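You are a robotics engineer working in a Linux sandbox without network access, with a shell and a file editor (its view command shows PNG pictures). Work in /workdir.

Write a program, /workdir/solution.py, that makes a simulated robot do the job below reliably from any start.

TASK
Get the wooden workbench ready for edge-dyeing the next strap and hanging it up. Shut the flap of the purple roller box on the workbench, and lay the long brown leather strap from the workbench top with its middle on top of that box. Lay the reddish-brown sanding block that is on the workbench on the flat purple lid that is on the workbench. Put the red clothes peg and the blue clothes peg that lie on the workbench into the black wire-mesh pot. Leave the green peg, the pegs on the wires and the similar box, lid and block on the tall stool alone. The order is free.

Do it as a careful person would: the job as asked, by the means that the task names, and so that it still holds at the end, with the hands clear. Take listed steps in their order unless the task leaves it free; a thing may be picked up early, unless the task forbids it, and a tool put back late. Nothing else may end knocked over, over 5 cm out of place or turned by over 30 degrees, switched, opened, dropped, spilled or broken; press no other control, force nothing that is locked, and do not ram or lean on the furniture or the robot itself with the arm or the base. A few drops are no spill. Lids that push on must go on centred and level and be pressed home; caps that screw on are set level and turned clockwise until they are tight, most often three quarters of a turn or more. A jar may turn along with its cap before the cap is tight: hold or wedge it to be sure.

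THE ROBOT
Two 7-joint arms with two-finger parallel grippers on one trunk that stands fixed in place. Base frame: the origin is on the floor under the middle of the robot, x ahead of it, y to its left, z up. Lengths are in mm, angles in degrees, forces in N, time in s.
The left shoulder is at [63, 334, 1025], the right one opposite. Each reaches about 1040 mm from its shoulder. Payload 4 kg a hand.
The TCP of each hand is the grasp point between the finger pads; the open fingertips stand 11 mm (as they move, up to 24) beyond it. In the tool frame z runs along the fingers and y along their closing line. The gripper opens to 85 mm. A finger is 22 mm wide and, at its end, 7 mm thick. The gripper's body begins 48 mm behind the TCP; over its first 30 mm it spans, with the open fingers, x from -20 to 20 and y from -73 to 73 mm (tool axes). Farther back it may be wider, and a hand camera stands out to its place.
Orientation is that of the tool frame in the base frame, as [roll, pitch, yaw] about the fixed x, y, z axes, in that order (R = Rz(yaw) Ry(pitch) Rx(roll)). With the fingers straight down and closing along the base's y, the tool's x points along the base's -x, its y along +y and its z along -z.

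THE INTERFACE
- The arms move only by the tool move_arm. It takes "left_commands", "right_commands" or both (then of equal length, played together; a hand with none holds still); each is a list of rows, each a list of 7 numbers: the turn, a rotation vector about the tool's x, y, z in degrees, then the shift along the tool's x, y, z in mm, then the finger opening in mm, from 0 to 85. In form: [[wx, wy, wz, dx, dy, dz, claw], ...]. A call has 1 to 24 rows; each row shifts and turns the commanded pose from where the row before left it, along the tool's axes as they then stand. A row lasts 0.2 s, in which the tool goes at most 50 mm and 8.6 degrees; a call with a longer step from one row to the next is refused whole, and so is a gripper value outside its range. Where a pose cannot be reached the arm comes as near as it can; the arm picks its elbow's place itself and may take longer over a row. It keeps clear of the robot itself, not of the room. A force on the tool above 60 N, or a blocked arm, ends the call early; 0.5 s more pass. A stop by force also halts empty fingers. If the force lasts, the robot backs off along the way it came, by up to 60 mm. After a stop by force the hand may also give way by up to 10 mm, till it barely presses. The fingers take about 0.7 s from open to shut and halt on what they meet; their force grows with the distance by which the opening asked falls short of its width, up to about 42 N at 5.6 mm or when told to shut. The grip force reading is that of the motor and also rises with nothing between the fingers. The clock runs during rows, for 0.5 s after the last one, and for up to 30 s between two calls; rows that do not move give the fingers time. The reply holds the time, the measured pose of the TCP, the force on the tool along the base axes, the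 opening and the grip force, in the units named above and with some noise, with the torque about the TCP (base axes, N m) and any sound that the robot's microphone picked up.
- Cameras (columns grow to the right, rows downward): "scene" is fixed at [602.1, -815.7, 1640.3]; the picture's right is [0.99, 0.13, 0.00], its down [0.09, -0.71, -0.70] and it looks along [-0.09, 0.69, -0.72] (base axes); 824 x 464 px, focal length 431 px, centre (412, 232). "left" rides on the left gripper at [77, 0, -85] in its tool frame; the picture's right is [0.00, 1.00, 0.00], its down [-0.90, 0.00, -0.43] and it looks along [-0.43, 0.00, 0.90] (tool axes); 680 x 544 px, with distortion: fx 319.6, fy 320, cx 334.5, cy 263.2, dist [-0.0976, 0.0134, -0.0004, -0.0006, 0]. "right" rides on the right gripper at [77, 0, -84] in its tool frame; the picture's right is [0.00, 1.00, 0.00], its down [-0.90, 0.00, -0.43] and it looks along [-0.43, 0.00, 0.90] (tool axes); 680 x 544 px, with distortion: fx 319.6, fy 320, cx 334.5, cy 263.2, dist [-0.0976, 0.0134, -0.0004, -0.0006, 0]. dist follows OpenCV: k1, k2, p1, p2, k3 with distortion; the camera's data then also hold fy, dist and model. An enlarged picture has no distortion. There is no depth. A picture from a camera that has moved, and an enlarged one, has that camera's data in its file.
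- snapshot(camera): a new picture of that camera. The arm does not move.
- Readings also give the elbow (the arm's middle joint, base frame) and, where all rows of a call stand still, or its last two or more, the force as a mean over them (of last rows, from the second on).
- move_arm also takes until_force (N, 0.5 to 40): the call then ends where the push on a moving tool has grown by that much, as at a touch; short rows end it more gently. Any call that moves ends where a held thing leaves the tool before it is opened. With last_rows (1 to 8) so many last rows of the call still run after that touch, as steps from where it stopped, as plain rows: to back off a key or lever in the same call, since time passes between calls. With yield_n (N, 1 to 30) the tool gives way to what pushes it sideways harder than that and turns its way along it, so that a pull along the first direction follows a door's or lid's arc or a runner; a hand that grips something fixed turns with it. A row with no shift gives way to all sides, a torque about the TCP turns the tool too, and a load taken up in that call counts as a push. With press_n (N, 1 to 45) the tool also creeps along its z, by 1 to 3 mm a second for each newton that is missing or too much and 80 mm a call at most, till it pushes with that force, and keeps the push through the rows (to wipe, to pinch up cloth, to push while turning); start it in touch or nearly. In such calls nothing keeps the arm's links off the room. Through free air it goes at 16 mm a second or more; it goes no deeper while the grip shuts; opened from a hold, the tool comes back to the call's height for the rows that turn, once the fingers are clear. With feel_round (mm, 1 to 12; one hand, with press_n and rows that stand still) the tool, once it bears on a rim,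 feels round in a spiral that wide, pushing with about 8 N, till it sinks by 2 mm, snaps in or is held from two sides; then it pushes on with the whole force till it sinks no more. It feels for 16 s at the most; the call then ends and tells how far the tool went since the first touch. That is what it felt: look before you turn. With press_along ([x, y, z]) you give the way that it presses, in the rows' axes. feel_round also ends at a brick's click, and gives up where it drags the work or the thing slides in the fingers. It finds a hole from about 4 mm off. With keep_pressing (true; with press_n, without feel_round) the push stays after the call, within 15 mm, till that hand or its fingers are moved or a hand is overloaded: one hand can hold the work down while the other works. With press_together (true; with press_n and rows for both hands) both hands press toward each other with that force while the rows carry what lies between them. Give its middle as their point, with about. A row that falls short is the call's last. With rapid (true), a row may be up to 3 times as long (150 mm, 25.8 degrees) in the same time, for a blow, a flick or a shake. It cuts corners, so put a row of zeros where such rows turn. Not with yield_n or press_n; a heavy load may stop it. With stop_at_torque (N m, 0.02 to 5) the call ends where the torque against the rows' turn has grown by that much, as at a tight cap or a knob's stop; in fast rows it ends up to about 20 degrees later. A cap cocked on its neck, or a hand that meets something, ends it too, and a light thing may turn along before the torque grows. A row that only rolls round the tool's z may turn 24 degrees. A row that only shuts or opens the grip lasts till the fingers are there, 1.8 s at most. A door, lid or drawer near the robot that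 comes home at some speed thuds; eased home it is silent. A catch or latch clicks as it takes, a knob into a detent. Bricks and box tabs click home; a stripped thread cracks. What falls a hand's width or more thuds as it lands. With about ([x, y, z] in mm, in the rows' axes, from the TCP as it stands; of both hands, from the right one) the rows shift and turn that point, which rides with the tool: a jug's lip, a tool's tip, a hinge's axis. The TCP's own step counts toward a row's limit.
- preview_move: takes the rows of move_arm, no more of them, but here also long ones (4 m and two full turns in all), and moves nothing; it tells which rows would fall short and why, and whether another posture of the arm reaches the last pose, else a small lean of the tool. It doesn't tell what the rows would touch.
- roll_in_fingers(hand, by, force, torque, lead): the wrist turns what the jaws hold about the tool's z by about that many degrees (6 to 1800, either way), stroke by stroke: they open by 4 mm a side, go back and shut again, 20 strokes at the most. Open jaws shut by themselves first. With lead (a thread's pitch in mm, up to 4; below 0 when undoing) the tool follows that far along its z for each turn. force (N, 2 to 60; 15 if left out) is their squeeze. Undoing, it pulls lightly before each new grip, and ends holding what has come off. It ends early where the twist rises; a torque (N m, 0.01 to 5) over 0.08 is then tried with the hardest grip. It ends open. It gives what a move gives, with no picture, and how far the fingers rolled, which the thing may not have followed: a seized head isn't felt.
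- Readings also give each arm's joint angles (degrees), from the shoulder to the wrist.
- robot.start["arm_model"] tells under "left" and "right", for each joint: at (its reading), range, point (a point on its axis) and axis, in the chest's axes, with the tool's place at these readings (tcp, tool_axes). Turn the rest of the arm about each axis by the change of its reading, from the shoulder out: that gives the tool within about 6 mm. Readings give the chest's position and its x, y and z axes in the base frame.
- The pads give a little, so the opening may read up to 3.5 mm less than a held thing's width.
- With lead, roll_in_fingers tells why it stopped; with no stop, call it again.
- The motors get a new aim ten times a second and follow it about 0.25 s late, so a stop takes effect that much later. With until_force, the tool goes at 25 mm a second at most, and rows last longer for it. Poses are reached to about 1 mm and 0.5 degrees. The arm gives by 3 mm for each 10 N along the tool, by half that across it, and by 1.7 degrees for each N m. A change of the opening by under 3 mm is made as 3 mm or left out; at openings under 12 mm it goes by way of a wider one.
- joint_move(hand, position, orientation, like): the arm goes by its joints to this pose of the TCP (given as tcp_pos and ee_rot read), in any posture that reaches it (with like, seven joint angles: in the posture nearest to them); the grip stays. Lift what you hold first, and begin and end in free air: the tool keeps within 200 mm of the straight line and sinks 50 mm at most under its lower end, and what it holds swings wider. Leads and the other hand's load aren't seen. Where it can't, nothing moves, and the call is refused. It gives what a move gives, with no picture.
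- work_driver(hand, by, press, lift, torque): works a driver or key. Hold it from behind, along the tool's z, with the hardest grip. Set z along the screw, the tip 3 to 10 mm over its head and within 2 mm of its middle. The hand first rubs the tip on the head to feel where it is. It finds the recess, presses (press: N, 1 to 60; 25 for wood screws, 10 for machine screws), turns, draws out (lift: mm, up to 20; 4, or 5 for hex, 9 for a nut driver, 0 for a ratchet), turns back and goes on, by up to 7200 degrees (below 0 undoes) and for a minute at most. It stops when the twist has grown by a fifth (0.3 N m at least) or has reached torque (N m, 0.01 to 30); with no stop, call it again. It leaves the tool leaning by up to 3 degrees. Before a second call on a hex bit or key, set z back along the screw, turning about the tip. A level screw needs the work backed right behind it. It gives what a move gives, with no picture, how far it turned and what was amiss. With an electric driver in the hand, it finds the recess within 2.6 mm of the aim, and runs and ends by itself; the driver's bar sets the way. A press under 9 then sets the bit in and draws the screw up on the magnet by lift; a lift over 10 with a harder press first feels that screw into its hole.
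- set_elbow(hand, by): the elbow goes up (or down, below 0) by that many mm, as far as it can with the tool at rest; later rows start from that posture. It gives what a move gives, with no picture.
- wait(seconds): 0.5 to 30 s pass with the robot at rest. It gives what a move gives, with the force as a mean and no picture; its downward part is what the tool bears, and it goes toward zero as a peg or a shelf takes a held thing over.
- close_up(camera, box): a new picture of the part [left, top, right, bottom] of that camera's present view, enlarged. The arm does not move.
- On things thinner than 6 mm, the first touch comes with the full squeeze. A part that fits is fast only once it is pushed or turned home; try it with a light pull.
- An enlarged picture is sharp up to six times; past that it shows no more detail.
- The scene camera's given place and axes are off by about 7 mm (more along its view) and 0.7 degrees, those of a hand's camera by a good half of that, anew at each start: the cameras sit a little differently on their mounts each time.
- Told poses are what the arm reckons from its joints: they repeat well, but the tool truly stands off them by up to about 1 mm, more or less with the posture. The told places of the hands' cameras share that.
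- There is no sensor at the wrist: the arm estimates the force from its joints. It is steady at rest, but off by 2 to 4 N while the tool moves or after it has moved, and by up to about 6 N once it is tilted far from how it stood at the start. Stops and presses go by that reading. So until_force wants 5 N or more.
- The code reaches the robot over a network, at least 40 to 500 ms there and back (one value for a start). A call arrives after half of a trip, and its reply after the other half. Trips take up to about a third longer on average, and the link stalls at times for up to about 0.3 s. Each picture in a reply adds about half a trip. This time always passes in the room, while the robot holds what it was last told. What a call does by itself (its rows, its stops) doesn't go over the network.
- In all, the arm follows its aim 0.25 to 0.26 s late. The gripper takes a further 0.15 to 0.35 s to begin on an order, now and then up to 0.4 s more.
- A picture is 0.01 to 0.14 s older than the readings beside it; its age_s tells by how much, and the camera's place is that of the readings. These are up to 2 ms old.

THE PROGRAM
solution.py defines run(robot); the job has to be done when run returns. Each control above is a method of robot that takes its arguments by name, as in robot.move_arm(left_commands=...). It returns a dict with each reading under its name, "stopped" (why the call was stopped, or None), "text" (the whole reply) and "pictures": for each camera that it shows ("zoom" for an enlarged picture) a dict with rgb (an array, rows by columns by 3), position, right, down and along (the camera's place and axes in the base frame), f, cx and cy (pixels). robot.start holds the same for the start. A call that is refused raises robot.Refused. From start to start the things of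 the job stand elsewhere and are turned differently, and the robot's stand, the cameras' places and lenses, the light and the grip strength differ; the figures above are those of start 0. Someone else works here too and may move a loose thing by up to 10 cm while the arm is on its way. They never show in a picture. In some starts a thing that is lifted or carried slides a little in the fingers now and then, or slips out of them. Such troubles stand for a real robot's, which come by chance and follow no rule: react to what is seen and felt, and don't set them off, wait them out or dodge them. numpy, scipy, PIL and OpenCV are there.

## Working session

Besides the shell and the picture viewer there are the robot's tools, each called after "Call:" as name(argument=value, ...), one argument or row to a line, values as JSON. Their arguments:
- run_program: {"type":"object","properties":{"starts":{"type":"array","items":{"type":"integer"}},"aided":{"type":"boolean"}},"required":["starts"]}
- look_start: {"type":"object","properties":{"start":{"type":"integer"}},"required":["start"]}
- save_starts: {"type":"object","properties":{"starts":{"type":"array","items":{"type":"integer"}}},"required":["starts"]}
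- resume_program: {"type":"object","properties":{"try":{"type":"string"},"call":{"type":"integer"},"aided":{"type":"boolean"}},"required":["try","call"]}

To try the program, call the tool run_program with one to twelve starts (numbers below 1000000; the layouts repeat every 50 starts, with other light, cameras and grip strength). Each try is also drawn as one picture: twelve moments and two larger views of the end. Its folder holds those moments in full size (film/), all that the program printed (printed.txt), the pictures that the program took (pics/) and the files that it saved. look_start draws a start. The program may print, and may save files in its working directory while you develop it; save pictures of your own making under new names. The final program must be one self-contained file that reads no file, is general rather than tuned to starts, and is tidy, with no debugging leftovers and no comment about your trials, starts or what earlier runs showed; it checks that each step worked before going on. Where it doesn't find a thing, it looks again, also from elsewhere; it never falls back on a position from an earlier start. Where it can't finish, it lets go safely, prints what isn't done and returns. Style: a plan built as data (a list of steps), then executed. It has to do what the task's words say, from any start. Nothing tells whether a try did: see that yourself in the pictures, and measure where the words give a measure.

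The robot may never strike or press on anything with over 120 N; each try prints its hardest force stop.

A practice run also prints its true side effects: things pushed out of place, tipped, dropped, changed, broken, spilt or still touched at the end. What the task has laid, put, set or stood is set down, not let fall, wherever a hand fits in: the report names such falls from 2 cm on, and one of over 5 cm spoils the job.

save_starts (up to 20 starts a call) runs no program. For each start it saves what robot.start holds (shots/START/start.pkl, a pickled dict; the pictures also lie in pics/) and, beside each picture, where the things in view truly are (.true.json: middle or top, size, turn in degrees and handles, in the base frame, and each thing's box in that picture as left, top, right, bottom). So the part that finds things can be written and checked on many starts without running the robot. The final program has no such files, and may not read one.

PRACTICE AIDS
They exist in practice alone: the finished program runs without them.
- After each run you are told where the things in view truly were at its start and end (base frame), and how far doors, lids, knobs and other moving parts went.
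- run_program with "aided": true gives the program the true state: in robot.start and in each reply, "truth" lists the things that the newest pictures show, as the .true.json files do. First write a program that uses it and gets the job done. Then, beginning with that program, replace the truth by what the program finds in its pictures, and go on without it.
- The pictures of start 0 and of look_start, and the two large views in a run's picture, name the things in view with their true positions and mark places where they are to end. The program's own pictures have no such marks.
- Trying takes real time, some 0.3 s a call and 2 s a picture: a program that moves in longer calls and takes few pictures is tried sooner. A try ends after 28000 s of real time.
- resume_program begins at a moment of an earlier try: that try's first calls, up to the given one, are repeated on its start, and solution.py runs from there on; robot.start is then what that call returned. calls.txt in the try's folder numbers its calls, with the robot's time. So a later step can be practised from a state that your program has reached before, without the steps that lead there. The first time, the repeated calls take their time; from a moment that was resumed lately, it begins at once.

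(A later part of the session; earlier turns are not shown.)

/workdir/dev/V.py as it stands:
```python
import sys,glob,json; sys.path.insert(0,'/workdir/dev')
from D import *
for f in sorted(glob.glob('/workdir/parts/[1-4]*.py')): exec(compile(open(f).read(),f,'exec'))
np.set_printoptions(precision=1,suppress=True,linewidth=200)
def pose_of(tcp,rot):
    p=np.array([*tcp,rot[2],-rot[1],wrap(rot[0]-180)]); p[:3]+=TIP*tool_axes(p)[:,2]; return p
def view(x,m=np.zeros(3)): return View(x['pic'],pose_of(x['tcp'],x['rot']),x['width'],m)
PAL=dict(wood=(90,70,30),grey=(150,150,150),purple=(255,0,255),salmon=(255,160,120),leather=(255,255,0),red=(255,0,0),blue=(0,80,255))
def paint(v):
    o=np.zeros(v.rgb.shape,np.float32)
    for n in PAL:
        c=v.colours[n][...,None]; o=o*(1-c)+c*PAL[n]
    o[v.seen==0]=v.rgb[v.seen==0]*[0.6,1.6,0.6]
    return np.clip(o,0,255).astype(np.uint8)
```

```bash
cd /workdir && cat parts/40_bench.py parts/50_worker.py
```

```text
# ---------------------------------------------------------------- what is where

PEGS = {"red peg": RED_PEG, "blue peg": BLUE_PEG}
FAIR_MATCH, GOOD_MATCH = 0.2, 0.45
MAY_LIE_ON = {"block": ("lid", "box"), **{name: ("lid", "box", "block") for name in PEGS}}


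@dataclass
class Thing:
    kind: Kind
    place: np.ndarray
    floor: float

    @property
    def top(self):
        return self.floor + self.kind.height

    def gap(self, points):
        """Distance of points from the thing, below zero inside; points without a height are seen from above."""
        local = to_thing(self.place, points)
        gaps = []
        for middle, half, rounding, height in self.kind.bulk:
            out = abs(local - middle) - half
            gap = norm(np.maximum(out, 0)) + np.minimum(out.max(-1), 0) - rounding
            gaps.append(gap if points.shape[-1] == 2 else np.maximum(gap, points[..., 2] - self.floor - height))
        return np.min(gaps, axis=0)


@dataclass
class Strap:
    """The part of the strap's centre line that shows, with each point's distance from the strap's middle."""
    line: np.ndarray
    offsets: np.ndarray
    doubt: float            # how far off the middle may be

    def at(self, offset):
        return np.stack([np.interp(offset, self.offsets, self.line[:, axis]) for axis in (0, 1)], -1)

    def square(self, offset):
        """The heading across the strap, away from the robot."""
        return bearing(self.at(offset + 25) - self.at(offset - 25)) - 90


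class Bench:
    """The bench top and the latest known places of the things on it."""

    TOOL_ROW = 55.0         # the bench's other gear begins about this far behind the strap

    def __init__(self, views, height):
        self.height = height
        top = find_top(views, height)
        self.inset = CELL * (ndimage.distance_transform_edt(top) - ndimage.distance_transform_edt(~top))
        self.front, self.back = np.percentile(MAP_POINTS[top, 0], 0.5), None
        self.things, self.potted, self.strap, self.strap_on_box = {}, set(), None, False

    def work_area(self):
        return (self.inset > 0) & (MAP_POINTS[..., 0] < (self.back or np.inf))

    def free_of(self, names):
        cells = self.work_area()
        for name in self.things.keys() & set(names):
            cells &= self.things[name].gap(MAP_POINTS) > 5
        return cells

    def support(self, point, names):
        """Height of what lies under a point."""
        under = [self.things[name] for name in names if name in self.things]
        return max([thing.top for thing in under if thing.gap(point) < 0], default=self.height)

    def locate(self, name, kinds, views, cells):
        """Looks for a thing in these cells; gives it with its quality."""
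        found = []
        for kind in kinds:
            matcher = Matcher(kind, views, self.height)
            place, quality = matcher.search(cells)
            floor = self.support(place[:2], MAY_LIE_ON.get(name, ()))
            if floor > self.height:
                matcher = Matcher(kind, views, floor)
                place, quality = matcher.fit(place)
            found.append((Thing(kind, place, floor), quality))
        return max(found, key=lambda result: result[1])

    def take_stock(self, views):
        """Finds everything afresh; gives the names of what it could not find."""
        self.things = {}
        self.find_strap(views)
        if self.back is None and self.strap is not None:
            self.back = self.strap.line[:, 0].mean() + self.TOOL_ROW
        wanted = [("lid", [LID], ()), ("box", [OPEN_BOX, SHUT_BOX], ("lid",)), ("pot", [POT], ("lid", "box")),
                  ("block", [BLOCK], ("pot",))] + [(name, [kind], ("pot", "block")) for name, kind in PEGS.items()]
        for name, kinds, apart_from in wanted:
            if name in PEGS and self.check_pot(views, name):
                continue
            thing, quality = self.locate(name, kinds, views, self.free_of(apart_from))
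            if quality > (GOOD_MATCH if name in self.potted else FAIR_MATCH):
                self.things[name] = thing
                self.potted.discard(name)
        self.strap_on_box = self.strap_lies_on_box(views)
        missing = [name for name, _, _ in wanted if name not in self.things and name not in self.potted]
        return missing + ["strap"] * (self.strap is None)

    def follow(self, views, name, least_seen=0.4):
        """Renews a thing's place from views that should show it; tells whether they do."""
        thing = self.things[name]
        matcher = Matcher(thing.kind, views, thing.floor)
        if max(matcher.share_seen(view, thing.place) for view in views) < least_seen:
            return False
        place, quality = matcher.fit(thing.place)
        moved = thing
        if quality < GOOD_MATCH or norm(place[:2] - thing.place[:2]) > 12:
            others = [other for other in ("lid", "box", "pot") if other != name and name in ("lid", "box", "pot")]
            cells = self.free_of(others) & (norm(MAP_POINTS - thing.place[:2]) < 150)
            elsewhere, other_quality = self.locate(name, [thing.kind], views, cells)
            if other_quality > quality + 0.1:
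                moved, place, quality = elsewhere, elsewhere.place, other_quality
        if quality > FAIR_MATCH:
            self.things[name] = Thing(thing.kind, place, moved.floor)
        return quality > FAIR_MATCH

    def check_pot(self, views, name):
        """Tells whether this peg shows on the pot's floor. It then counts as potted, even if the other covers it."""
        if "pot" not in self.things:
            return False
        inside = self.things["pot"].gap(MAP_POINTS) < -3
        areas = [view.flatten(view.colours[PEGS[name].colour], self.height + 12)[inside].sum() * CELL ** 2
                 for view in views if view.sample(view.seen, at_height(MAP_POINTS[inside], self.height)).mean() > 0.9]
        shows = bool(areas) and np.median(areas) > 60
        if shows:
            self.potted.add(name)
            self.things.pop(name, None)
        return shows

    def find_strap(self, views):
        """Traces the strap. What does not show of it is taken to hang over the edge that one of its ends comes to."""
        line = trace_strap(views, self.height + 2, self.work_area())
        self.strap = None
        if line is not None:
            run = np.r_[0, np.cumsum(norm(np.diff(line, axis=0)))]
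            unseen = STRAP_LENGTH - run[-1]
            right_hangs, left_hangs = map_value(self.inset, line[[0, -1]]) < 25
            doubt = unseen / 2 * (right_hangs == left_hangs)
            if unseen < STRAP_LENGTH / 2:
                self.strap = Strap(line, run + (doubt or unseen * right_hangs) - STRAP_LENGTH / 2, doubt)

    def strap_lies_on_box(self, views):
        """Whether leather shows well within the rim of the box's top, where the strap's ends put its middle."""
        if self.strap is None or "box" not in self.things:
            return False
        box, place = self.things["box"], np.append(self.strap.at(0.0), self.strap.square(0.0))
        leather = to_thing(place, MAP_POINTS[mosaic(views, "leather", box.top + 6) > 0.45])
        across = leather[(abs(leather) < [35, 25]).all(-1), 0]
        if len(across) * CELL ** 2 < 15 * STRAP_WIDTH:
            return False
        gaps = box.gap(to_bench(place, grid([np.median(across)], [0, -self.strap.doubt, self.strap.doubt])))
        return bool(gaps[0] < -13 and gaps.max() < 0)

    def gap(self, points, ignore=()):
        """Distance of points from the nearest thing, the gear at the back included."""
        back = (self.back or np.inf) + np.clip(points[..., 2] - self.height - 60, 0, 40) - points[..., 0]
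        return np.min([back] + [thing.gap(points) for name, thing in self.things.items() if name not in ignore], axis=0)

    def clearance(self, poses, opening, ignore=()):
        return self.gap(hand_at(poses, opening), ignore).min(-1)


# ---------------------------------------------------------------- looking, reaching, holding

SIDE = {"left": 1.0, "right": -1.0}
LEANS = grid(np.arange(-15, 34, 3), np.arange(-24, 25, 3))

# Poses of the left hand; the right one takes their mirror image.
READY = [560, 330, 1070, 0, 20, 0]
REST = [430, 540, 1070, 0, 10, 0]
VANTAGES = ([READY, [660, 170, 1070, 0, 22, 0], [660, 400, 1070, 0, 22, 0]],
            [[560, 520, 1050, 0, 15, 0], [720, 300, 1040, 0, 28, 0], [540, 130, 1060, 0, 20, 0]])


def both(pose, hands=HANDS):
    return {hand: np.array(pose) * [1, SIDE[hand], 1, SIDE[hand], 1, SIDE[hand]] for hand in hands}


def stood_off(pose, back, up):
    """The pose drawn back against its heading, and raised."""
    shift = np.zeros_like(pose)
    shift[..., :2], shift[..., 2] = -back * heading(pose[..., 3]), up
    return pose + shift


def with_leans(options):
    """Every row of options with every lean of the hand: gives the rows' columns, then pitch and roll."""
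    return np.c_[np.repeat(options, len(LEANS), axis=0), np.tile(LEANS, (len(options), 1))].T


def crowding(clearance):
    return np.where(clearance < 2, np.inf, 50 * ramp(clearance, 25, 2) ** 2)


@dataclass
class Hold:
    """A thing in a hand: it stands as `thing` says when the hand is at `pose`."""
    name: str
    pose: np.ndarray
    thing: Thing = None

    def in_tool(self, points):
        return (points - self.pose[:3]) @ tool_axes(self.pose)

    def corners(self, pose):
        corners = np.concatenate([part.corners for part in self.thing.kind.parts])
        points = at_height(to_bench(self.thing.place, corners[:, :2]), self.thing.floor + corners[:, 2])
        return pose[..., None, :3] + self.in_tool(points) @ tool_axes(pose).swapaxes(-1, -2)


class Worker:
    """What all steps share: looking, choosing poses, getting there, and letting go safely."""

    GUARD = 10.0            # a push of this much ends a way down

    def __init__(self, robot):
        self.robot, self.arms = robot, Arms(robot)
        self.mount_error = {hand: np.zeros(3) for hand in HANDS}
        self.bench, self.holds = None, {}

    def view(self, hand):
        picture = self.robot.snapshot(camera=hand)["pictures"][hand]
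        return View(picture, self.arms.measured(hand), self.arms.width(hand), self.mount_error[hand])

    def unwind(self):
        for hand, pose in both(READY).items():
            try:
                self.arms.unwind(hand, pose)
            except self.robot.Refused:
                self.arms.move({hand: pose})

    def look_round(self, vantages):
        views = []
        for pose in vantages:
            self.arms.go(both(pose), opening=OPEN)
            views += [self.view(hand) for hand in HANDS]
        return views

    def get_bearings(self):
        """Finds the bench, then tries each hand's camera and the bench's height against the fingertips."""
        self.unwind()
        views = self.look_round(VANTAGES[0])
        self.bench = Bench(views, measure_height(list(zip(views[:2] * 2, views[2:]))))
        bare = ndimage.distance_transform_edt((mosaic(views, "wood", self.bench.height) > 0.8) & (self.bench.inset > 0))
        heights = [self.try_hand(hand, CELL * bare) for hand in HANDS]
        for view, hand in zip(views, itertools.cycle(HANDS)):
            view.eye += tool_axes(view.pose) @ self.mount_error[hand]
        self.bench = Bench(views, np.mean(heights))

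    def try_hand(self, hand, room):
        arms, height = self.arms, self.bench.height
        merit = np.minimum(room, 110) - 0.1 * norm(MAP_POINTS - [620, 400 * SIDE[hand]])
        for _ in range(3):
            spot = MAP_POINTS[np.unravel_index(np.argmax(merit), MAP_SHAPE)]
            merit[norm(MAP_POINTS - spot) < 80] = -np.inf
            pose = np.array([*spot, height, 0, 15, 0])
            try:
                self.hover({hand: pose}, opening=0.0, up=70)
                arms.settle()
                self.mount_error[hand] += self.view(hand).mount_error()
                self.hover({hand: pose}, up=20)
                touched = arms.feel(hand, lifted(pose, -12))
                felt = arms.pose[hand][2] + lowest_corner(arms.pose[hand], 0.0)
                if touched and abs(felt - height) < 12:
                    height = felt
                    break
            except Trouble as trouble:
                print(f"trying the {hand} hand: {trouble}")
        self.park([hand])
        return height

    def survey(self):
        """Finds everything afresh, from further places too if something does not show."""
        self.rise(HANDS)
        self.arms.move(both(READY), opening=OPEN)
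        self.unwind()
        views = []
        for vantages in VANTAGES:
            views += self.look_round(vantages)
            missing = self.bench.take_stock(views)
            if not missing:
                return
        if "pot" in self.bench.things and PEGS.keys() & set(missing):
            self.look_into_pot()

    def look_into_pot(self):
        pot = self.bench.things["pot"]
        hand = "left" if pot.place[1] > 0 else "right"
        self.hover({hand: np.array([*pot.place[:2], pot.top, 0, 15, 0])}, back=20, up=60)
        view = self.view(hand)
        self.bench.follow([view], "pot")
        for name in PEGS.keys() - self.bench.things.keys():
            self.bench.check_pot([view], name)

    def watch(self, hand, name):
        """Renews the place of a thing, of its neighbours and of what the hand holds; looks wider if it is gone."""
        here = self.arms.pose[hand]
        for back, pitch in ((None, None), (40, 0), (170, 18), (60, 18)):
            if back is not None:
                pose = np.array([*self.bench.things[name].place[:2], self.bench.height, here[3], pitch, 0])
                self.hover({hand: pose}, back=back, up=230)
            view = self.see_past_hold(hand, self.view(hand))
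            for other in self.bench.things.keys() - {name}:
                self.bench.follow([view], other, least_seen=0.95)
            if self.bench.follow([view], name):
                return
        raise Trouble(f"the {name} is not where it was")

    def see_past_hold(self, hand, view):
        """Renews how the held thing sits in the fingers, and blanks it out of the view."""
        if hand not in self.holds:
            return view
        self.check_grip(hand)
        hold = self.holds[hand]
        place, quality = Matcher(hold.thing.kind, [view.as_if_at(hold.pose)], hold.thing.floor).fit(hold.thing.place)
        if quality > FAIR_MATCH:
            hold.thing.place = place
        return view.without(view.project(hold.corners(view.pose)))

    def has_hold(self, hand):
        """Whether the hand still has its load. The thin strap can lie between fingers that read as shut."""
        return self.arms.width(hand) > 0.8 or (self.holds[hand].name == "strap" and hand not in self.arms.slipped)

    def check_grip(self, hand):
        if not self.has_hold(hand):
            raise Trouble(f"the {hand} hand does not hold the {self.holds[hand].name}")

    def choose(self, hands, poses, cost, clearance):
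        """The hand, and the number of the cheapest pose, that is within reach and keeps clear of things."""
        best = (np.inf, None, None)
        for hand in hands:
            way = poses - self.arms.pose[hand]
            total = cost + 0.03 * abs(way[:, 3]) + 0.01 * norm(way[:, :2]) - 0.04 * SIDE[hand] * poses[:, 1]
            reachable = np.flatnonzero(self.arms.spare_reach(hand, poses) >= 0)
            order = reachable[np.argsort(total[reachable])]
            for i in range(0, len(order), 200):
                batch = order[i:i + 200]
                if total[batch[0]] >= best[0]:
                    break
                full = total[batch] + crowding(clearance(batch))
                best = min(best, (full.min(), hand, batch[full.argmin()]), key=lambda choice: choice[0])
        if best[1] is None:
            raise Trouble("no hand can get there")
        return best[1:]

    def rise(self, hands):
        travel = self.bench.height + TRAVEL
        low = {hand: lifted(self.arms.pose[hand], travel - self.arms.pose[hand][2])
               for hand in hands if self.arms.pose[hand][2] < travel - 3}
        if low:
            self.arms.go(low, step=25.0)

    def park(self, hands):
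        away = [hand for hand in hands if norm(self.arms.pose[hand] - both(REST)[hand]) > 10]
        if away:
            self.rise(away)
            self.arms.go(both(REST, away))

    def hover(self, targets, back=0.0, up=0.0, opening=None, direct=False):
        """Goes to a place off the targets: across at the travel height, unless it is near or direct, and gently down."""
        arms, travel = self.arms, self.bench.height + TRAVEL
        goals = {hand: stood_off(pose, back, up) for hand, pose in targets.items()}
        self.park([hand for hand in HANDS if hand not in goals and hand not in self.holds])
        if not direct and not all(self.is_near(arms.pose[hand], goal) for hand, goal in goals.items()):
            self.rise(goals)
            arms.go({hand: lifted(goal, max(travel - goal[2], 0)) for hand, goal in goals.items()}, opening=opening)
        if any(norm(arms.pose[hand] - arms.within_reach(hand, goal)) > 1 for hand, goal in goals.items()):
            arms.go(goals, step=5.0, opening=opening, until_force=self.GUARD)

    @staticmethod
    def is_near(pose, other):
        return norm(pose[:2] - other[:2]) < 15 and abs(pose[3] - other[3]) < 16

    def home_in(self, name, plan, stages, opening=None, hands=HANDS):
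        """Closes in on a planned pose by stages of (back, up), looking at the thing and planning anew at each."""
        hand, pose = plan(hands)
        for _ in range(5):
            for number, (back, up) in enumerate(stages):
                self.hover({hand: pose}, back, up, opening, direct=number > 0)
                looked_from = self.arms.pose[hand]
                self.watch(hand, name)
                before, (hand, pose) = pose, plan([hand])
                if not (self.is_near(before, pose) and self.is_near(looked_from, self.arms.pose[hand])):
                    break
            else:
                return hand, pose
        raise Trouble(f"the {name} does not stay in its place")

    def let_go(self):
        """Sets down whatever the hands still hold, and brings them up."""
        arms = self.arms
        self.holds = {hand: hold for hand, hold in self.holds.items() if self.has_hold(hand)}
        if self.holds:
            self.rise([hand for hand in HANDS if hand not in self.holds])
            targets = {hand: self.bare_spot(hand, hold) for hand, hold in self.holds.items()}
            if not all(self.is_near(arms.pose[hand], pose) for hand, pose in targets.items()):
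                self.rise(targets)
                arms.move({hand: lifted(pose, TRAVEL) for hand, pose in targets.items()})
            arms.move(targets, step=5.0, until_force=self.GUARD)
            arms.grip(list(targets), min(OPEN, max(map(arms.width, targets)) + 25))
            self.holds = {}
        self.rise(HANDS)

    def bare_spot(self, hand, hold):
        """A pose near the hand at which it can set its load on the bench; a hanging strap is drawn out straight."""
        here = self.arms.pose[hand]
        shifts = grid(np.arange(-200, 201, 20), np.arange(-200, 201, 20))
        poses = here + np.c_[shifts, np.zeros((len(shifts), 4))]
        poses[:, 2] = hold.pose[2] - (hold.thing.floor - self.bench.height if hold.thing else -5)
        hanging = here[2] - poses[0, 2] if hold.name == "strap" and len(self.holds) == 1 else 0.0
        cost = norm(shifts - 0.7 * hanging * (hanging > 80) * SIDE[hand] * heading(here[3] + 90))
        cost += 1e3 * (map_value(self.bench.inset, poses[:, :2]) < 50)
        cost += 1e3 * (self.arms.spare_reach(hand, poses) < -30)
        cost += 1e3 * ramp(self.bench.clearance(poses, OPEN if hold.thing else 30.0), 20 if hold.thing else 8, 0)
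        return poses[np.argmin(cost)]
```

```bash
cd /workdir && cat parts/60_job.py parts/70_plan.py dev/debug.py
```

```text
# ---------------------------------------------------------------- the steps

@dataclass
class Grasp:
    """How a kind of thing is taken from above."""
    spots: tuple            # along the thing, the best first
    askew: tuple            # turns of the hand against the thing that still work
    opening: float
    width: float
    lowest: float           # the fingertips stay between these heights over the thing's floor
    highest: float


PEG_GRASP = Grasp((3,), (0, -15, 15, -25, 25, -35, 35, -45, 45), 46.0, 26.0, 0.5, 3.5)
BLOCK_GRASP = Grasp((0, -12, 12, -24, 24), (0, -10, 10, -20, 20), 80.0, 54.0, 2.0, 8.0)

PINCH_OPENING = 52.0
PINCH_PITCH = ((520.0, 760.0), (6.0, 24.0))     # the fingers lean more, the farther from the robot they are
PINCH_FOLD = 19.0           # length of strap that goes into the fold on the inner side of a pinch
PINCH_STAGE = (35.0, 70.0)  # from how far back and up the hand looks at the strap
PINCH_LIFT = 45.0
PINCH_OFFSETS = np.arange(380.0, 170.0, -20.0)
STRAP_CARRY = 200.0
STRAP_STRETCH = 5.0         # how far the taut strap is stretched on its way down, to keep it straight
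STRAP_BOW = 16.0            # how far its middle springs toward the robot once it is let go
RELEASE_OPENING = 80.0      # wide, so that the fold cannot wedge between the pads
RELEASE_HEIGHTS = (16.0, 31.0, 46.0)


@dataclass
class Lane:
    """Where the taut strap comes down past the pot's rim and where it ends; where each hand holds and lets go."""
    entry: np.ndarray
    place: np.ndarray
    offsets: dict
    heights: dict


def strap_pose(point, z, yaw, roll=0.0):
    """The pose whose near fingertip corners, which make the pinch, stand at this point and height."""
    pitch = np.interp(point[..., 0], *PINCH_PITCH)
    pose = np.stack(np.broadcast_arrays(point[..., 0], point[..., 1], z, yaw, pitch, roll), -1)
    pose[..., :3] += 7 * tool_axes(pose)[..., 0]
    return pose


def strap_holding(place, offset, z, slack=0.0, roll=0.0):
    """The pose of the hand that holds the strap at this offset from its middle, the middle being at this place."""
    side = np.sign(offset)
    reach = offset - side * (PINCH_FOLD + slack / 2)
    return strap_pose(place[..., :2] + reach[..., None] * heading(place[..., 2] + 90), z, place[..., 2], -side * roll)


class Job(Worker):
    def __init__(self, robot):
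        super().__init__(robot)
        self.flap_pressed_home = False

    def require(self, names):
        known = self.bench.things.keys() | ({"strap"} if self.bench.strap else set())
        if not known >= set(names):
            raise Trouble("not found: " + ", ".join(sorted(set(names) - known)))

    # ---- the flap

    def flap_is_shut(self):
        return self.flap_pressed_home and "box" in self.bench.things and self.bench.things["box"].kind is SHUT_BOX

    def flap_way(self, start, along, over_hinge):
        """From a pose behind the flap, the pose this far in front of the hinge and over it."""
        box = self.bench.things["box"]
        aside = np.clip(to_thing(box.place, start[..., :2])[..., 1], HINGE[1] - 15, HINGE[1] + 15)
        pose = start.copy()
        pose[..., :2] = to_bench(box.place, np.stack(np.broadcast_arrays(HINGE[0] + along, aside), -1))
        pose[..., 2] = box.floor + HINGE[2] + over_hinge - lowest_corner(start, 0.0)
        return pose

    def plan_flap(self, hands):
        box = self.bench.things["box"]
        behind, aside, turn, pitch, roll = with_leans(grid([48, 42], np.arange(-30, 31, 10), np.arange(-120, 121, 30)))
        points = to_bench(box.place, HINGE[:2] + np.c_[-behind, aside])
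        poses = np.c_[points, np.full(len(turn), box.floor + HINGE[2] + 38), wrap(box.place[2] + turn), pitch, roll]
        cost = 0.3 * abs(aside) + (48 - behind) + 0.08 * abs(turn) + 10 * (abs(turn) > 90) + 0.5 * np.hypot(pitch, roll)

        def clearance(batch):
            start = poses[batch]
            way = np.array([start, self.flap_way(start, 0, 38), self.flap_way(start, 44, 0)])
            behind_flap = Thing(OPEN_BOX, box.place, box.floor).gap(hand_at(start, 0.0)).min(-1)
            return np.minimum(self.bench.clearance(way, 0.0, ignore=["box"]).min(0), 4 * behind_flap)

        hand, best = self.choose(hands, poses, cost, clearance)
        return hand, poses[best]

    def shut_flap(self):
        """Pushes the flap over from behind with the shut fingers and presses it home."""
        arms = self.arms
        hand, start = self.home_in("box", self.plan_flap, [(0, 90), (0, 25)], opening=0.0)
        clicks = arms.clicks
        self.hover({hand: start}, direct=True)
        arms.go({hand: self.flap_way(start, 24, 36)}, step=5.0, until_force=self.GUARD)
        arms.move({hand: self.flap_way(start, 44, 18)}, step=5.0, until_force=self.GUARD)
        touched = arms.feel(hand, self.flap_way(start, 44, -6), force=8.0)
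        if not touched:
            raise Trouble("the flap was not under the fingers")
        for force in (14.0, 22.0, 32.0, 44.0):
            if arms.clicks == clicks:
                arms.press(hand, force, [0.0] * 8)
        self.flap_pressed_home = arms.clicks > clicks or arms.pose[hand][2] < self.flap_way(start, 44, 7)[2]
        self.look_over(hand, "box", [OPEN_BOX, SHUT_BOX])

    def look_over(self, hand, name, kinds):
        """Finds a thing afresh from above its last place."""
        bench = self.bench
        point = bench.things[name].place[:2]
        self.rise([hand])
        self.hover({hand: np.array([*point, bench.height, self.arms.pose[hand][3], 0, 0])}, back=25, up=170)
        view = self.view(hand)
        thing, quality = bench.locate(name, kinds, [view], bench.work_area() & (norm(MAP_POINTS - point) < 70))
        if quality <= FAIR_MATCH:
            raise Trouble(f"the {name} does not show where it should be")
        bench.things[name] = thing
        return view

    # ---- picking and placing

    def pick(self, name, grasp):
        arms, bench = self.arms, self.bench

        def plan(hands):
            thing = bench.things[name]
            spot, askew, flip, pitch, roll = with_leans(grid(grasp.spots, grasp.askew, [0, 180]))
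            points = to_bench(thing.place, np.c_[spot, 0 * spot])
            poses = np.c_[points, 0 * spot, wrap(thing.place[2] + askew + flip), pitch, roll]
            lowest = np.minimum(lowest_corner(poses, grasp.opening), lowest_corner(poses, grasp.width))
            poses[:, 2] = thing.floor + grasp.lowest - lowest
            upper_tip = poses[:, 2] + tip_shortfall(grasp.width) + grasp.width / 2 * np.sin(np.radians(abs(roll)))
            cost = 0.25 * abs(spot - grasp.spots[0]) + 0.4 * abs(askew) + 0.5 * abs(pitch) + abs(roll)
            cost += 6 * np.maximum(upper_tip - thing.floor - grasp.highest, 0) ** 2
            ignore = [other for other, under in bench.things.items() if other == name or under.top <= thing.floor + 1]
            hand, best = self.choose(hands, poses, cost, lambda batch: bench.clearance(poses[batch], grasp.opening, ignore))
            return hand, poses[best]

        hand, pose = self.home_in(name, plan, [(0, TRAVEL), (0, 36)], grasp.opening)
        self.hover({hand: pose}, up=20, direct=True)
        if arms.feel(hand, pose):
            if arms.pose[hand][2] > pose[2] + 4:
                raise Trouble(f"the fingers came down on something beside the {name}")
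            arms.move({hand: lifted(arms.pose[hand], 1.0)})
        arms.grip([hand], 0.0)
        self.holds[hand] = Hold(name, arms.pose[hand] * [1, 1, 1, 1, 1, 0], bench.things.pop(name))
        if not 0.3 * grasp.width < arms.width(hand) < grasp.width + 10:
            raise Trouble(f"the fingers did not close on the {name}")
        self.rise([hand])
        self.check_grip(hand)
        return hand

    def placings(self, hand, middle, yaws):
        """Poses that bring the middle of the held thing's underside to this point, with the thing's tilt at each."""
        hold = self.holds[hand]
        yaw, pitch, roll = with_leans(wrap(yaws)[:, None])
        poses = np.c_[np.zeros((len(yaw), 3)), yaw, pitch, roll]
        axes = tool_axes(poses)
        poses[:, :3] = middle - axes @ hold.in_tool(at_height(hold.thing.place[:2], hold.thing.floor))
        return poses, np.degrees(np.arccos(np.clip(axes[:, 2] @ tool_axes(hold.pose)[2], -1, 1)))

    # ---- the pegs

    def peg_is_potted(self, name):
        return name in self.bench.potted

    def pot_peg(self, name):
        """Takes the peg by its spring and lets it go as deep in the pot as the fingers get."""
        arms, bench = self.arms, self.bench
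        hand = self.pick(name, PEG_GRASP)

        def plan(hands):
            pot = bench.things["pot"]
            poses, tilt = self.placings(hand, at_height(pot.place[:2], pot.top - 27), np.arange(-120.0, 121.0, 15.0))
            cost = 0.2 * tilt + norm(poses[:, 4:])
            _, best = self.choose(hands, poses, cost, lambda batch: bench.clearance(poses[batch], 36.0, ["pot", *PEGS]))
            return hand, poses[best]

        for _ in range(4):
            _, pose = self.home_in("pot", plan, [(0, 70), (0, 40)], hands=[hand])
            self.hover({hand: pose}, up=36, direct=True)
            arms.feel(hand, pose, force=5.0)
            self.check_grip(hand)
            if arms.pose[hand][2] < pose[2] + 12 and self.is_in_pot(hand):
                break
            self.rise([hand])
        else:
            raise Trouble(f"the {name} does not go into the pot")
        arms.grip([hand], arms.width(hand) + 9)
        del self.holds[hand]
        self.rise([hand])
        self.look_into_pot()
        if name not in bench.potted:
            raise Trouble(f"the {name} does not show in the pot")

    def is_in_pot(self, hand):
        """Whether the pot's outline shows round the held peg. Deep in the hand's shadow it shows but faintly."""
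        view = self.see_past_hold(hand, self.view(hand))
        held = self.holds[hand].corners(view.pose).mean(0)[:2]
        place, quality = Matcher(POT, [view], self.bench.height).fit(np.append(held, 0.0))
        return quality > FAIR_MATCH / 2 and norm(place[:2] - held) < 20

    # ---- the block

    def block_is_on_lid(self):
        block, lid = self.bench.things.get("block"), self.bench.things.get("lid")
        return bool(block and lid and lid.gap(block.place[:2]) < -28)

    def lay_block(self):
        """Takes the block across its width and sets it on the middle of the lid, lengthwise if it can."""
        arms, bench = self.arms, self.bench
        hand = self.pick("block", BLOCK_GRASP)
        hold, last_stage = self.holds[hand], (45, 45)

        def plan(hands):
            lid = bench.things["lid"]
            lengthwise = lid.place[2] - hold.thing.place[2] + hold.pose[3]
            poses, tilt = self.placings(hand, at_height(lid.place[:2], lid.top), lengthwise + np.arange(0.0, 360.0, 15.0))
            cost = 3 * tilt + 0.25 * abs(wrap(poses[:, 3] - lengthwise, 180))

            def clearance(batch):
                way = np.array([poses[batch], stood_off(poses[batch], *last_stage)])
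                load = bench.gap(hold.corners(way), ["lid"]).min(-1)
                return np.minimum(bench.clearance(way, BLOCK_GRASP.opening, ["lid"]), load).min(0)

            return hand, poses[self.choose(hands, poses, cost, clearance)[1]]

        _, pose = self.home_in("lid", plan, [(80, 120), last_stage], hands=[hand])
        self.hover({hand: pose}, up=20, direct=True)
        touched = arms.feel(hand, lifted(pose, -10))
        self.check_grip(hand)
        if not touched:
            raise Trouble("the lid was not under the block")
        arms.grip([hand], BLOCK_GRASP.opening)
        del self.holds[hand]
        bench.things["block"] = replace(hold.thing, place=bench.things["lid"].place)
        bench.follow([self.look_over(hand, "block", [BLOCK])], "lid")

    # ---- the strap

    def strap_is_laid(self):
        return self.bench.strap_on_box

    def pinch_costs(self, hand):
        """The offsets from the strap's middle at which this hand can pinch it, with their costs."""
        bench, strap = self.bench, self.bench.strap
        offsets = SIDE[hand] * PINCH_OFFSETS
        poses = strap_pose(strap.at(offsets), bench.height + 2, strap.square(offsets))
        way = np.array([[self.arms.within_reach(hand, pose) for pose in part]
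                        for part in (poses, stood_off(poses, *PINCH_STAGE))])
        cost = 1.5 * (PINCH_OFFSETS[0] - PINCH_OFFSETS) + crowding(bench.clearance(way, PINCH_OPENING).min(0))
        usable = (offsets > strap.offsets[0] + 35) & (offsets < strap.offsets[-1] - 35) & np.isfinite(cost)
        usable &= (map_value(bench.inset, strap.at(offsets)) > 25) & (self.arms.spare_reach(hand, way[0]) > -2)
        if not usable.any():
            raise Trouble(f"the {hand} hand cannot get at the strap")
        return dict(zip(offsets[usable], cost[usable]))

    def lane_costs(self, places):
        """For straight lines across the box, what speaks against each, and the room that it leaves to the pot."""
        bench, box = self.bench, self.bench.things["box"]
        points = to_bench(places[:, None], grid([0], np.linspace(-STRAP_LENGTH / 2, STRAP_LENGTH / 2, 89)))
        middles = to_bench(places[:, None], grid([0, -STRAP_BOW, -2 * STRAP_BOW], [0]))
        costs = 0.1 * abs(places[:, 2]) + (norm(middles[:, 1] - box.place[:2]) / 5) ** 2
        costs += 40 * ramp(box.gap(middles).max(-1), -30, 0) ** 2
        front = points[..., 0].min(-1) - bench.front
        costs += 60 * ramp(front, 55, 5) ** 2 + 10 * np.maximum(5 - front, 0)
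        costs += 0.2 * STRAP_LENGTH * (map_value(bench.inset, points) < 0).mean(-1)
        costs += crowding(bench.back - 10 - points[..., 0].max(-1))
        gaps = {name: thing.gap(points).min(-1) - STRAP_WIDTH / 2 for name, thing in bench.things.items()}
        room = gaps.pop("pot", np.full(len(places), np.inf))
        for name in gaps.keys() - {"box"}:
            costs += 3 * ramp(gaps[name], 30, 8) + 6 * ramp(gaps[name], 8, -5)
        return costs + 0.6 * crowding(room), room

    def plan_lane(self, pinch_costs):
        """The best line across the box at whose ends the hands can let go. Over the front edge the strap would slide off."""
        bench = self.bench
        turn, aside = grid(np.arange(-60, 61, 1.5), STRAP_BOW + np.arange(-28, 25, 4)).T
        places = np.c_[bench.things["box"].place[:2] + aside[:, None] * heading(turn), turn]
        costs, room = self.lane_costs(places)
        best = (np.inf, None)
        for i in np.argsort(costs):
            if costs[i] >= best[0]:
                break
            total, lane = costs[i], Lane(places[i].copy(), places[i], {}, {})
            if room[i] < 22:
                pot_side = np.sign(to_thing(places[i], bench.things["pot"].place)[0])
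                lane.entry[:2] -= pot_side * (22 - room[i]) * heading(turn[i])
            for hand, options in pinch_costs.items():
                offset, rise = grid(list(options), RELEASE_HEIGHTS).T
                poses = strap_holding(places[i], offset, bench.height + rise)
                cost = np.repeat(list(options.values()), len(RELEASE_HEIGHTS)) + 0.4 * rise
                cost += crowding(bench.clearance(poses, RELEASE_OPENING))
                cost += 1e3 * (self.arms.spare_reach(hand, poses) < -30)
                total += cost.min()
                lane.offsets[hand], lane.heights[hand] = offset[cost.argmin()], bench.height + rise[cost.argmin()]
            best = min(best, (total, lane), key=lambda choice: choice[0])
        if best[0] > 700:
            raise Trouble("there is no room for the strap across the box")
        return best[1]

    def pinch_pose(self, hand, offset, slid):
        """The pose for a pinch at this offset as the hand's camera now shows the strap, which may have slid along."""
        bench, strap, view = self.bench, self.bench.strap, self.view(hand)
        line = trace_strap([view], bench.height + 2, bench.work_area())
        if line is None:
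            raise Trouble("the strap is not where it was")
        old_end, along = strap.line[-1 if offset > 0 else 0], heading(strap.square(offset) + 90)
        end = line[np.argmax(offset * line @ along)]
        around_end = at_height(end + grid([-12, 12], [-12, 12]), bench.height)
        if view.sample(view.seen, around_end).min() > 0.9 and map_value(bench.inset, old_end) > 25:
            slid = (end - old_end) @ along
        point = strap.at(offset) + slid * along
        nearest = norm(line - point).argmin()
        stretch = line[max(nearest - 15, 0):nearest + 16]
        pose = strap_pose(line[nearest], bench.height + 2, wrap(bearing(stretch[-1] - stretch[0]) - 90, 180))
        if abs(slid) > 60 or norm(line[nearest] - point) > 70 or bench.clearance(pose, PINCH_OPENING) < 0:
            raise Trouble("the strap is not where it was")
        return pose

    def pinch(self, hand, offset, slid):
        """Pinches up a fold of the strap and lifts it a little, with slack toward the middle; gives where it took it."""
        arms, bench = self.arms, self.bench
        pose = strap_pose(bench.strap.at(offset + slid), bench.height + 2, bench.strap.square(offset))
        for spot in offset - SIDE[hand] * np.array([0, 12, 5, 18]):
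            for _ in range(2):
                self.hover({hand: pose}, *PINCH_STAGE, opening=PINCH_OPENING, direct=spot != offset)
                before, pose = pose, self.pinch_pose(hand, spot, slid)
                if norm(pose[:2] - before[:2]) < 25:
                    break
            self.hover({hand: pose}, up=12, direct=True)
            if not arms.feel(hand, lifted(pose, -14)) or arms.pose[hand][2] > pose[2] + 8:
                raise Trouble(f"the {hand} hand did not come down on the strap")
            arms.slipped.discard(hand)
            arms.press(hand, 10.0, [PINCH_OPENING] * 2 + [0.0] * 6)
            self.holds[hand] = Hold("strap", pose)
            inward = -SIDE[hand] * heading(pose[3] + 90)
            arms.go({hand: pose + [*(PINCH_LIFT / 2 * inward), PINCH_LIFT, 0, 0, 0]}, step=10.0)
            if arms.width(hand) > 1.2:
                return spot, pose[:2] - 7 * tool_axes(pose)[:2, 0]
            arms.go({hand: lifted(pose, 6)}, step=10.0)
            arms.grip([hand], PINCH_OPENING)
            del self.holds[hand]
        raise Trouble(f"the {hand} hand cannot pinch up the strap")

    def pinch_strap(self, wanted):
        """Takes the strap near each end; gives the offsets, and the place of the straight line between the pinches."""
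        left, left_point = self.pinch("left", wanted["left"], 0.0)
        right, right_point = self.pinch("right", wanted["right"], PINCH_FOLD)
        chord = left_point - right_point
        return {"left": left, "right": right}, np.append(left_point - chord * left / (left - right), bearing(chord) - 90)

    def pull_taut(self, offsets):
        """Draws the hands apart until the strap pulls back; gives the slack that they then stand at."""
        arms = self.arms
        apart = np.r_[32 * heading(bearing(arms.pose["left"] - arms.pose["right"])), 0, 0, 0, 0]
        never_taut = arms.move({hand: arms.pose[hand] + SIDE[hand] * apart for hand in HANDS}, step=2.0, until_force=6.0)
        for hand in HANDS:
            self.check_grip(hand)
        if never_taut:
            raise Trouble("the strap does not come taut")
        return offsets["left"] - offsets["right"] - 2 * PINCH_FOLD - norm((arms.pose["left"] - arms.pose["right"])[:2])

    def carry_strap(self, offsets, start, goal, step=20.0, **options):
        """Moves both hands from one stand of (x, y, yaw, left z, right z, slack, roll) to another."""
        way = abs(goal - start)
        length = norm(way[:2]) + np.radians(way[2]) * STRAP_LENGTH / 2 + way[3:5].max()
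        count = int(np.ceil(length / step + way[6] / 6)) + 1
        stands = np.linspace(start, goal, count + 1)[1:]
        paths = {hand: strap_holding(stands[:, :3], np.full(count, offsets[hand]), stands[:, 3 + i], *stands[:, 5:].T)
                 for i, hand in enumerate(HANDS)}
        arrived = self.arms.follow(paths, give=8.0, **options)
        for hand in HANDS:
            self.check_grip(hand)
        if not arrived:
            raise Trouble("carrying the strap was stopped: " + self.arms.reading["stopped"])
        return goal

    def lay_strap(self):
        """Lifts the strap near both ends, carries it over the box and lowers it across, drawn taut."""
        arms, bench = self.arms, self.bench
        self.survey()
        self.require(["strap", "box"])
        if bench.things["box"].kind is not SHUT_BOX:
            raise Trouble("the flap is still open")
        lane = self.plan_lane({hand: self.pinch_costs(hand) for hand in HANDS})
        offsets, place = self.pinch_strap(lane.offsets)
        slack = self.pull_taut(offsets)
        low, high = bench.height + PINCH_LIFT, bench.height + STRAP_CARRY
        stand = self.carry_strap(offsets, np.r_[place, low, low, slack, 0], np.r_[place, high, high, slack, 0])
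        lane = self.plan_lane({hand: {offsets[hand]: 0.0} for hand in HANDS})
        for _ in range(3):
            stand = self.carry_strap(offsets, stand, np.r_[lane.entry, high, high, slack, 14])
            views = [self.view(hand) for hand in HANDS]
            before = {name: thing.place for name, thing in bench.things.items()}
            for name in before:
                bench.follow(views, name, least_seen=0.7)
            if all(norm((bench.things[name].place - was)[:2]) < 12 for name, was in before.items()):
                break
            lane = self.plan_lane({hand: {offsets[hand]: 0.0} for hand in HANDS})
        stand = self.carry_strap(offsets, stand, np.r_[lane.entry, high - 60, high - 60, slack + 6, 0])
        stand[5] = slack = self.pull_taut(offsets) - STRAP_STRETCH
        under_rim, last = bench.height + POT.height - 25, [lane.heights[hand] for hand in HANDS]
        for goal in (np.r_[lane.entry, under_rim, under_rim, slack, 0], np.r_[lane.place, last, slack + 2, 0]):
            stand = self.carry_strap(offsets, stand, goal, step=5.0, until_force=15.0)
        arms.grip(HANDS, RELEASE_OPENING)
        self.holds = {}
        self.survey()


# ---------------------------------------------------------------- the plan

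@dataclass
class Step:
    title: str
    needs: tuple
    action: object
    is_done: object
    arguments: tuple = ()


PLAN = [
    Step("shut the flap of the roller box", ("box",), Job.shut_flap, Job.flap_is_shut),
    Step("put the red peg into the pot", ("red peg", "pot"), Job.pot_peg, Job.peg_is_potted, ("red peg",)),
    Step("put the blue peg into the pot", ("blue peg", "pot"), Job.pot_peg, Job.peg_is_potted, ("blue peg",)),
    Step("lay the sanding block on the lid", ("block", "lid"), Job.lay_block, Job.block_is_on_lid),
    Step("lay the strap across the roller box", (), Job.lay_strap, Job.strap_is_laid),
]
ATTEMPTS = 4
ROUNDS = 3


def attempt(title, *actions):
    """Runs the actions in turn; tells whether all went through, and says why if not."""
    try:
        for action in actions:
            action()
    except Exception as mishap:
        print(f"{title}: {mishap}")
        return False
    return True


def persist(title, *actions):
    if not any(attempt(title, *actions) for _ in range(ATTEMPTS)):
        raise Trouble(title + " failed")


def carry_out(job, step):
    """Tries a step until it is seen to be done; after a mishap it lets go and looks the bench over."""
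    for _ in range(ATTEMPTS):
        if step.is_done(job, *step.arguments):
            return
        if not attempt(step.title, partial(job.require, step.needs), partial(step.action, job, *step.arguments)):
            persist("looking the bench over", job.let_go, job.survey)


def left_to_do(job):
    return [step for step in PLAN if job.bench is None or not step.is_done(job, *step.arguments)]


def work(job):
    persist("finding the bench", job.get_bearings, job.survey)
    for _ in range(ROUNDS):
        for step in left_to_do(job):
            carry_out(job, step)


def run(robot):
    job = Job(robot)
    attempt("giving up", partial(work, job))
    if job.bench is not None:
        attempt("clearing the hands", job.let_go, partial(job.park, HANDS))
    print("\n".join("not done: " + step.title for step in left_to_do(job)) or "all steps are done")


# ================= development only
import pickle, time as _time, traceback as _tb
np.set_printoptions(precision=1, suppress=True, linewidth=220)
_LOG = open('log.txt', 'w'); _PICS = []; _TRUTH = {}
def _log(*a): print(*a, file=_LOG, flush=True)
def _wrap(cls, name, show=lambda self, a, k, r: ''):
    f = getattr(cls, name)
    def g(self, *a, **k):
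        r = f(self, *a, **k)
        _log(name, show(self, a, k, r)); return r
    setattr(cls, name, g)
def _note(self, reading, _f=Arms.note):
    _f(self, reading)
    _log(f"   t{reading['time_s']:.1f}", *[f"{h[0]} {self.measured(h)} w{self.width(h):.1f} F{np.array(reading[h+'_ft_force'])} q{np.array(reading[h+'_joint angles']).astype(int)[:4]}" for h in HANDS],
         (reading['stopped'] or '')[:70], [l for l in reading['text'].splitlines() if l.startswith('heard') or 'out of reach' in l] or '')
Arms.note = _note
def _view(self, hand):
    r = self.robot.snapshot(camera=hand); p = r['pictures'][hand]
    a = (p, self.arms.measured(hand), self.arms.width(hand), self.mount_error[hand].copy())
    q = dict(p); q['rgb'] = cv2.imencode('.png', p['rgb'])[1]
    _PICS.append((q, *a[1:], hand, r.get('truth')))
    _log('view', len(_PICS) - 1, hand, [(t['name'][-8:], np.array(t['centre']).astype(int).tolist(), t.get('yaw', t.get('now'))) for t in r.get('truth') or [] if t['name'] not in ('peg jaw', 'dye roller') and t['centre'][1] < 700] if _VERBOSE else '')
    return View(*a)
_VERBOSE = True
Worker.view = _view
def _fit(self, guess, any_turn=False, _f=Matcher.fit):
    r = _f(self, guess, any_turn)
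    if not any_turn and r[1] > -1: _log('     fit', self.kind.colour, self.kind.height, guess, '->', r[0], f'q{r[1]:.2f}')
    return r
Matcher.fit = _fit
_wrap(Bench, 'locate', lambda s, a, k, r: f'{a[0]} {r[0].place} floor {r[0].floor:.0f} q{r[1]:.2f}' + (' shut' if r[0].kind is SHUT_BOX else ''))
_wrap(Bench, 'take_stock', lambda s, a, k, r: f'missing {r} potted {s.potted} on box {s.strap_on_box} strap ' + (f'{s.strap.at(0.)} {s.strap.line[[0,-1]].ravel()} {s.strap.offsets[[0,-1]]}' if s.strap else 'none'))
_wrap(Bench, 'check_pot', lambda s, a, k, r: f'{a[1]} {r}')
_wrap(Worker, 'try_hand', lambda s, a, k, r: f'{a[0]} height {r:.1f} (seen {s.bench.height}) mount {s.mount_error[a[0]]}')
_wrap(Worker, 'choose', lambda s, a, k, r: f'{r[0]} {a[1][r[1]]} cost {a[2][r[1]]:.1f} clear {a[3](np.array([r[1]]))}')
_wrap(Job, 'plan_lane', lambda s, a, k, r: f'{r}')
_wrap(Job, 'pinch_pose', lambda s, a, k, r: f'{a} {r} survey {s.bench.strap.at(a[1])}')
_wrap(Worker, 'bare_spot', lambda s, a, k, r: f'{a[0]} {r}')
_print = print
def print(*a, **k):
    _print(*a, **k)
    if 'file' not in k:
        _print('PRINT', *a, file=_LOG, flush=True)
        import sys
        if sys.exc_info()[0] not in (None, Trouble): _print(_tb.format_exc()[-700:])
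_carry = carry_out
def carry_out(job, step):
    _log('==== STEP', step.title); _carry(job, step)
_run = run
def run(robot):
    try: _run(robot)
    except Exception: print(_tb.format_exc()[-900:])
    pickle.dump(_PICS, open('views.pkl', 'wb'))
_wrap(Job, 'pull_taut', lambda s, a, k, r: f'{r:.1f}')
_wrap(Job, 'is_in_pot', lambda s, a, k, r: f'{r}')
```

```bash
cd /workdir && cat dev/R.py dev/sl.sh dev/s2.py dev/s3.py | head -120; ls runs | tail -20; grep -n "view 3[0-9]" runs/017_start13/log.txt | cut -c1-200
```

```text
exec(open('/workdir/dev/V.py').read())
import time
def load(run):
    return pickle.load(open(glob.glob(f'/workdir/runs/{run}*/views.pkl')[0],'rb'))
def mk(e):
    p=dict(e[0]); p['rgb']=cv2.imdecode(p['rgb'],1); return View(p,e[1],e[2],e[3])
def show(run,idx,cols=4,W=480,painted=False):
    P=load(run); ims=[]
    for i in idx:
        v=mk(P[i]); im=np.clip(v.rgb,0,255).astype(np.uint8); cv2.putText(im,str(i),(45,75),0,1.2,(0,255,0),3); ims.append(im)
        if painted: ims.append(paint(v))
    tile(ims,cols,W)
if __name__=='__main__' and len(sys.argv)>2 and sys.argv[0].endswith('R.py'):
    pt=sys.argv[2]=='p'; show(sys.argv[1],[int(a) for a in sys.argv[2+pt:]],painted=pt)
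#!/bin/sh
# strap part of a log
awk '/==== STEP lay the strap/{f=1} f' /workdir/runs/$1*/log.txt | grep -v -E '^(     fit|view|check_pot|locate (lid|pot|block))' | grep -v 'w8[45]\.[0-9].*w8[45]\.[0-9]' | sed -E 's/np.float64//g; s/  +/ /g; s/\[ /[/g; s/\. /  /g; s/([0-9])\.[0-9]+( |\]|\))/\1\2/g; s/w([0-9]+) F/w\1F/g' | cut -c1-${2:-200}
exec(open('/workdir/dev/R.py').read())
# mosaics of leather for groups of views:  run  first:count ...
run=sys.argv[1]; P=load(run); ims=[]
B=Bench([mk(e) for e in P[:6]],800.)
for a in sys.argv[2:]:
    i,n=map(int,a.split(':')); V=[mk(e) for e in P[i:i+n]]
    rgb=sum(v.flatten(v.rgb*v.seen[...,None],802) for v in V)/np.maximum(sum(v.flatten(v.seen,802) for v in V),.5)[...,None]
    m=mosaic(V,'leather',802); m=np.dstack([m*255,(m>0.45)*255,m*255+40*B.work_area()])
    line=trace_strap(V,802,B.work_area())
    if line is not None:
        ij=np.round((line-MAP_ORIGIN)/CELL).astype(int); m[ij[:,0],ij[:,1]]=(255,0,0)
    ims+=[rgb,m]
ims=[np.clip(i[85:295,190:810][::-1,::-1],0,255).astype(np.uint8) for i in ims]
tile([np.ascontiguousarray(i) for i in ims],2,620)
# surveys of the runs against the truth
exec(open('/workdir/dev/R.py').read())
AL={'lid':'roller box lid','box':'roller box','block':'sanding block','pot':'pen pot'}
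def groups(P):
    G=[i for i,e in enumerate(P[:-5]) if e[4]=='left' and norm(e[1]-[560,330,1070,0,20,0])<8 and norm(P[i+2][1]-[660,170,1070,0,22,0])<8]
    return G
if __name__=='__main__':
  for pre in sys.argv[1:]:
   for f in sorted(glob.glob(f'/workdir/runs/{pre}*/views.pkl')):
    run=f.split('/')[-2]; P=pickle.load(open(f,'rb')); G=groups(P)
    V=[mk(e) for e in P[G[0]:G[0]+6]]; B=Bench(V,800.)
    for g in G[1:]:
        V=[mk(e) for e in P[g:g+6]]; miss=B.take_stock(V); T={t['name']:t for e in P[g:g+6] for t in e[5] or []}
        o=f'{run} {g} {miss} on box {B.strap_on_box}'
        if B.strap and '19 mm leather strap' in T:
            t=T['19 mm leather strap']; o+=f" mid err {B.strap.at(0.)-t['centre'][:2]} len {np.ptp(B.strap.offsets):.0f} doubt {B.strap.doubt:.0f} true off {np.subtract(t['centre'],T['roller box']['centre'])[:2]}"
        o+=' worst %.0f'%max(norm(t.place[:2]-T[AL[n]]['centre'][:2]) for n,t in B.things.items() if AL.get(n) in T)
        print(o)
011_start8
011_start9
012_start8
013_start0
014_start0
014_start13
014_start8
014_start9
015_start0
015_start12
015_start3
015_start5
016_start11
016_start7
017_start12
017_start13
017_start17
017_start2
017_start5
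017_start9
159:view 30 left [('ng block', [723, 384, 808], -175.0), (' box lid', [624, 133, 810], 54.0), ('thes peg', [713, -421, 819], -151.0), ('pen pot', [700, -424, 849], -8.0), ('thes peg', [695, -425, 810]
170:view 31 left [('ng block', [582, 73, 948], -126.0), (' box lid', [624, 133, 810], 54.0), ('thes peg', [713, -421, 819], -151.0), ('pen pot', [700, -424, 849], -8.0), ('thes peg', [695, -425, 810],
173:view 32 left [('ng block', [605, 106, 1039], -126.0), (' box lid', [624, 133, 810], 54.0), ('thes peg', [713, -421, 819], -151.0), ('pen pot', [700, -424, 849], -8.0), ('thes peg', [695, -425, 810
179:view 33 left [('ng block', [580, 65, 947], -126.0), (' box lid', [624, 133, 810], 54.0), ('thes peg', [713, -421, 819], -151.0), ('pen pot', [700, -424, 849], -8.0), ('thes peg', [695, -425, 810],
182:view 34 left [('ng block', [602, 100, 1039], -126.0), (' box lid', [624, 133, 810], 54.0), ('thes peg', [713, -421, 819], -151.0), ('pen pot', [700, -424, 849], -8.0), ('thes peg', [695, -425, 810
188:view 35 left [('ng block', [580, 66, 948], -126.0), (' box lid', [624, 133, 810], 54.0), ('thes peg', [713, -421, 819], -151.0), ('pen pot', [700, -424, 849], -8.0), ('thes peg', [695, -425, 810],
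191:view 36 left [('ng block', [601, 100, 1040], -126.0), (' box lid', [624, 133, 810], 54.0), ('thes peg', [713, -421, 819], -151.0), ('pen pot', [700, -424, 849], -8.0), ('thes peg', [695, -425, 810
197:view 37 left [('ng block', [580, 65, 948], -126.0), (' box lid', [624, 133, 810], 54.0), ('thes peg', [713, -421, 819], -151.0), ('pen pot', [700, -424, 849], -8.0), ('thes peg', [695, -425, 810],
200:view 38 left [('ng block', [601, 100, 1040], -126.0), (' box lid', [624, 133, 810], 54.0), ('thes peg', [713, -421, 819], -151.0), ('pen pot', [700, -424, 849], -8.0), ('thes peg', [695, -425, 810
206:view 39 left [('ng block', [579, 66, 947], -126.0), (' box lid', [624, 133, 810], 54.0), ('thes peg', [713, -421, 819], -151.0), ('pen pot', [700, -424, 849], -8.0), ('thes peg', [695, -425, 810],
```

```bash
cd /workdir && python3 dev/R.py 017_start13 30 31 32 33
```

```text
(no output)
```

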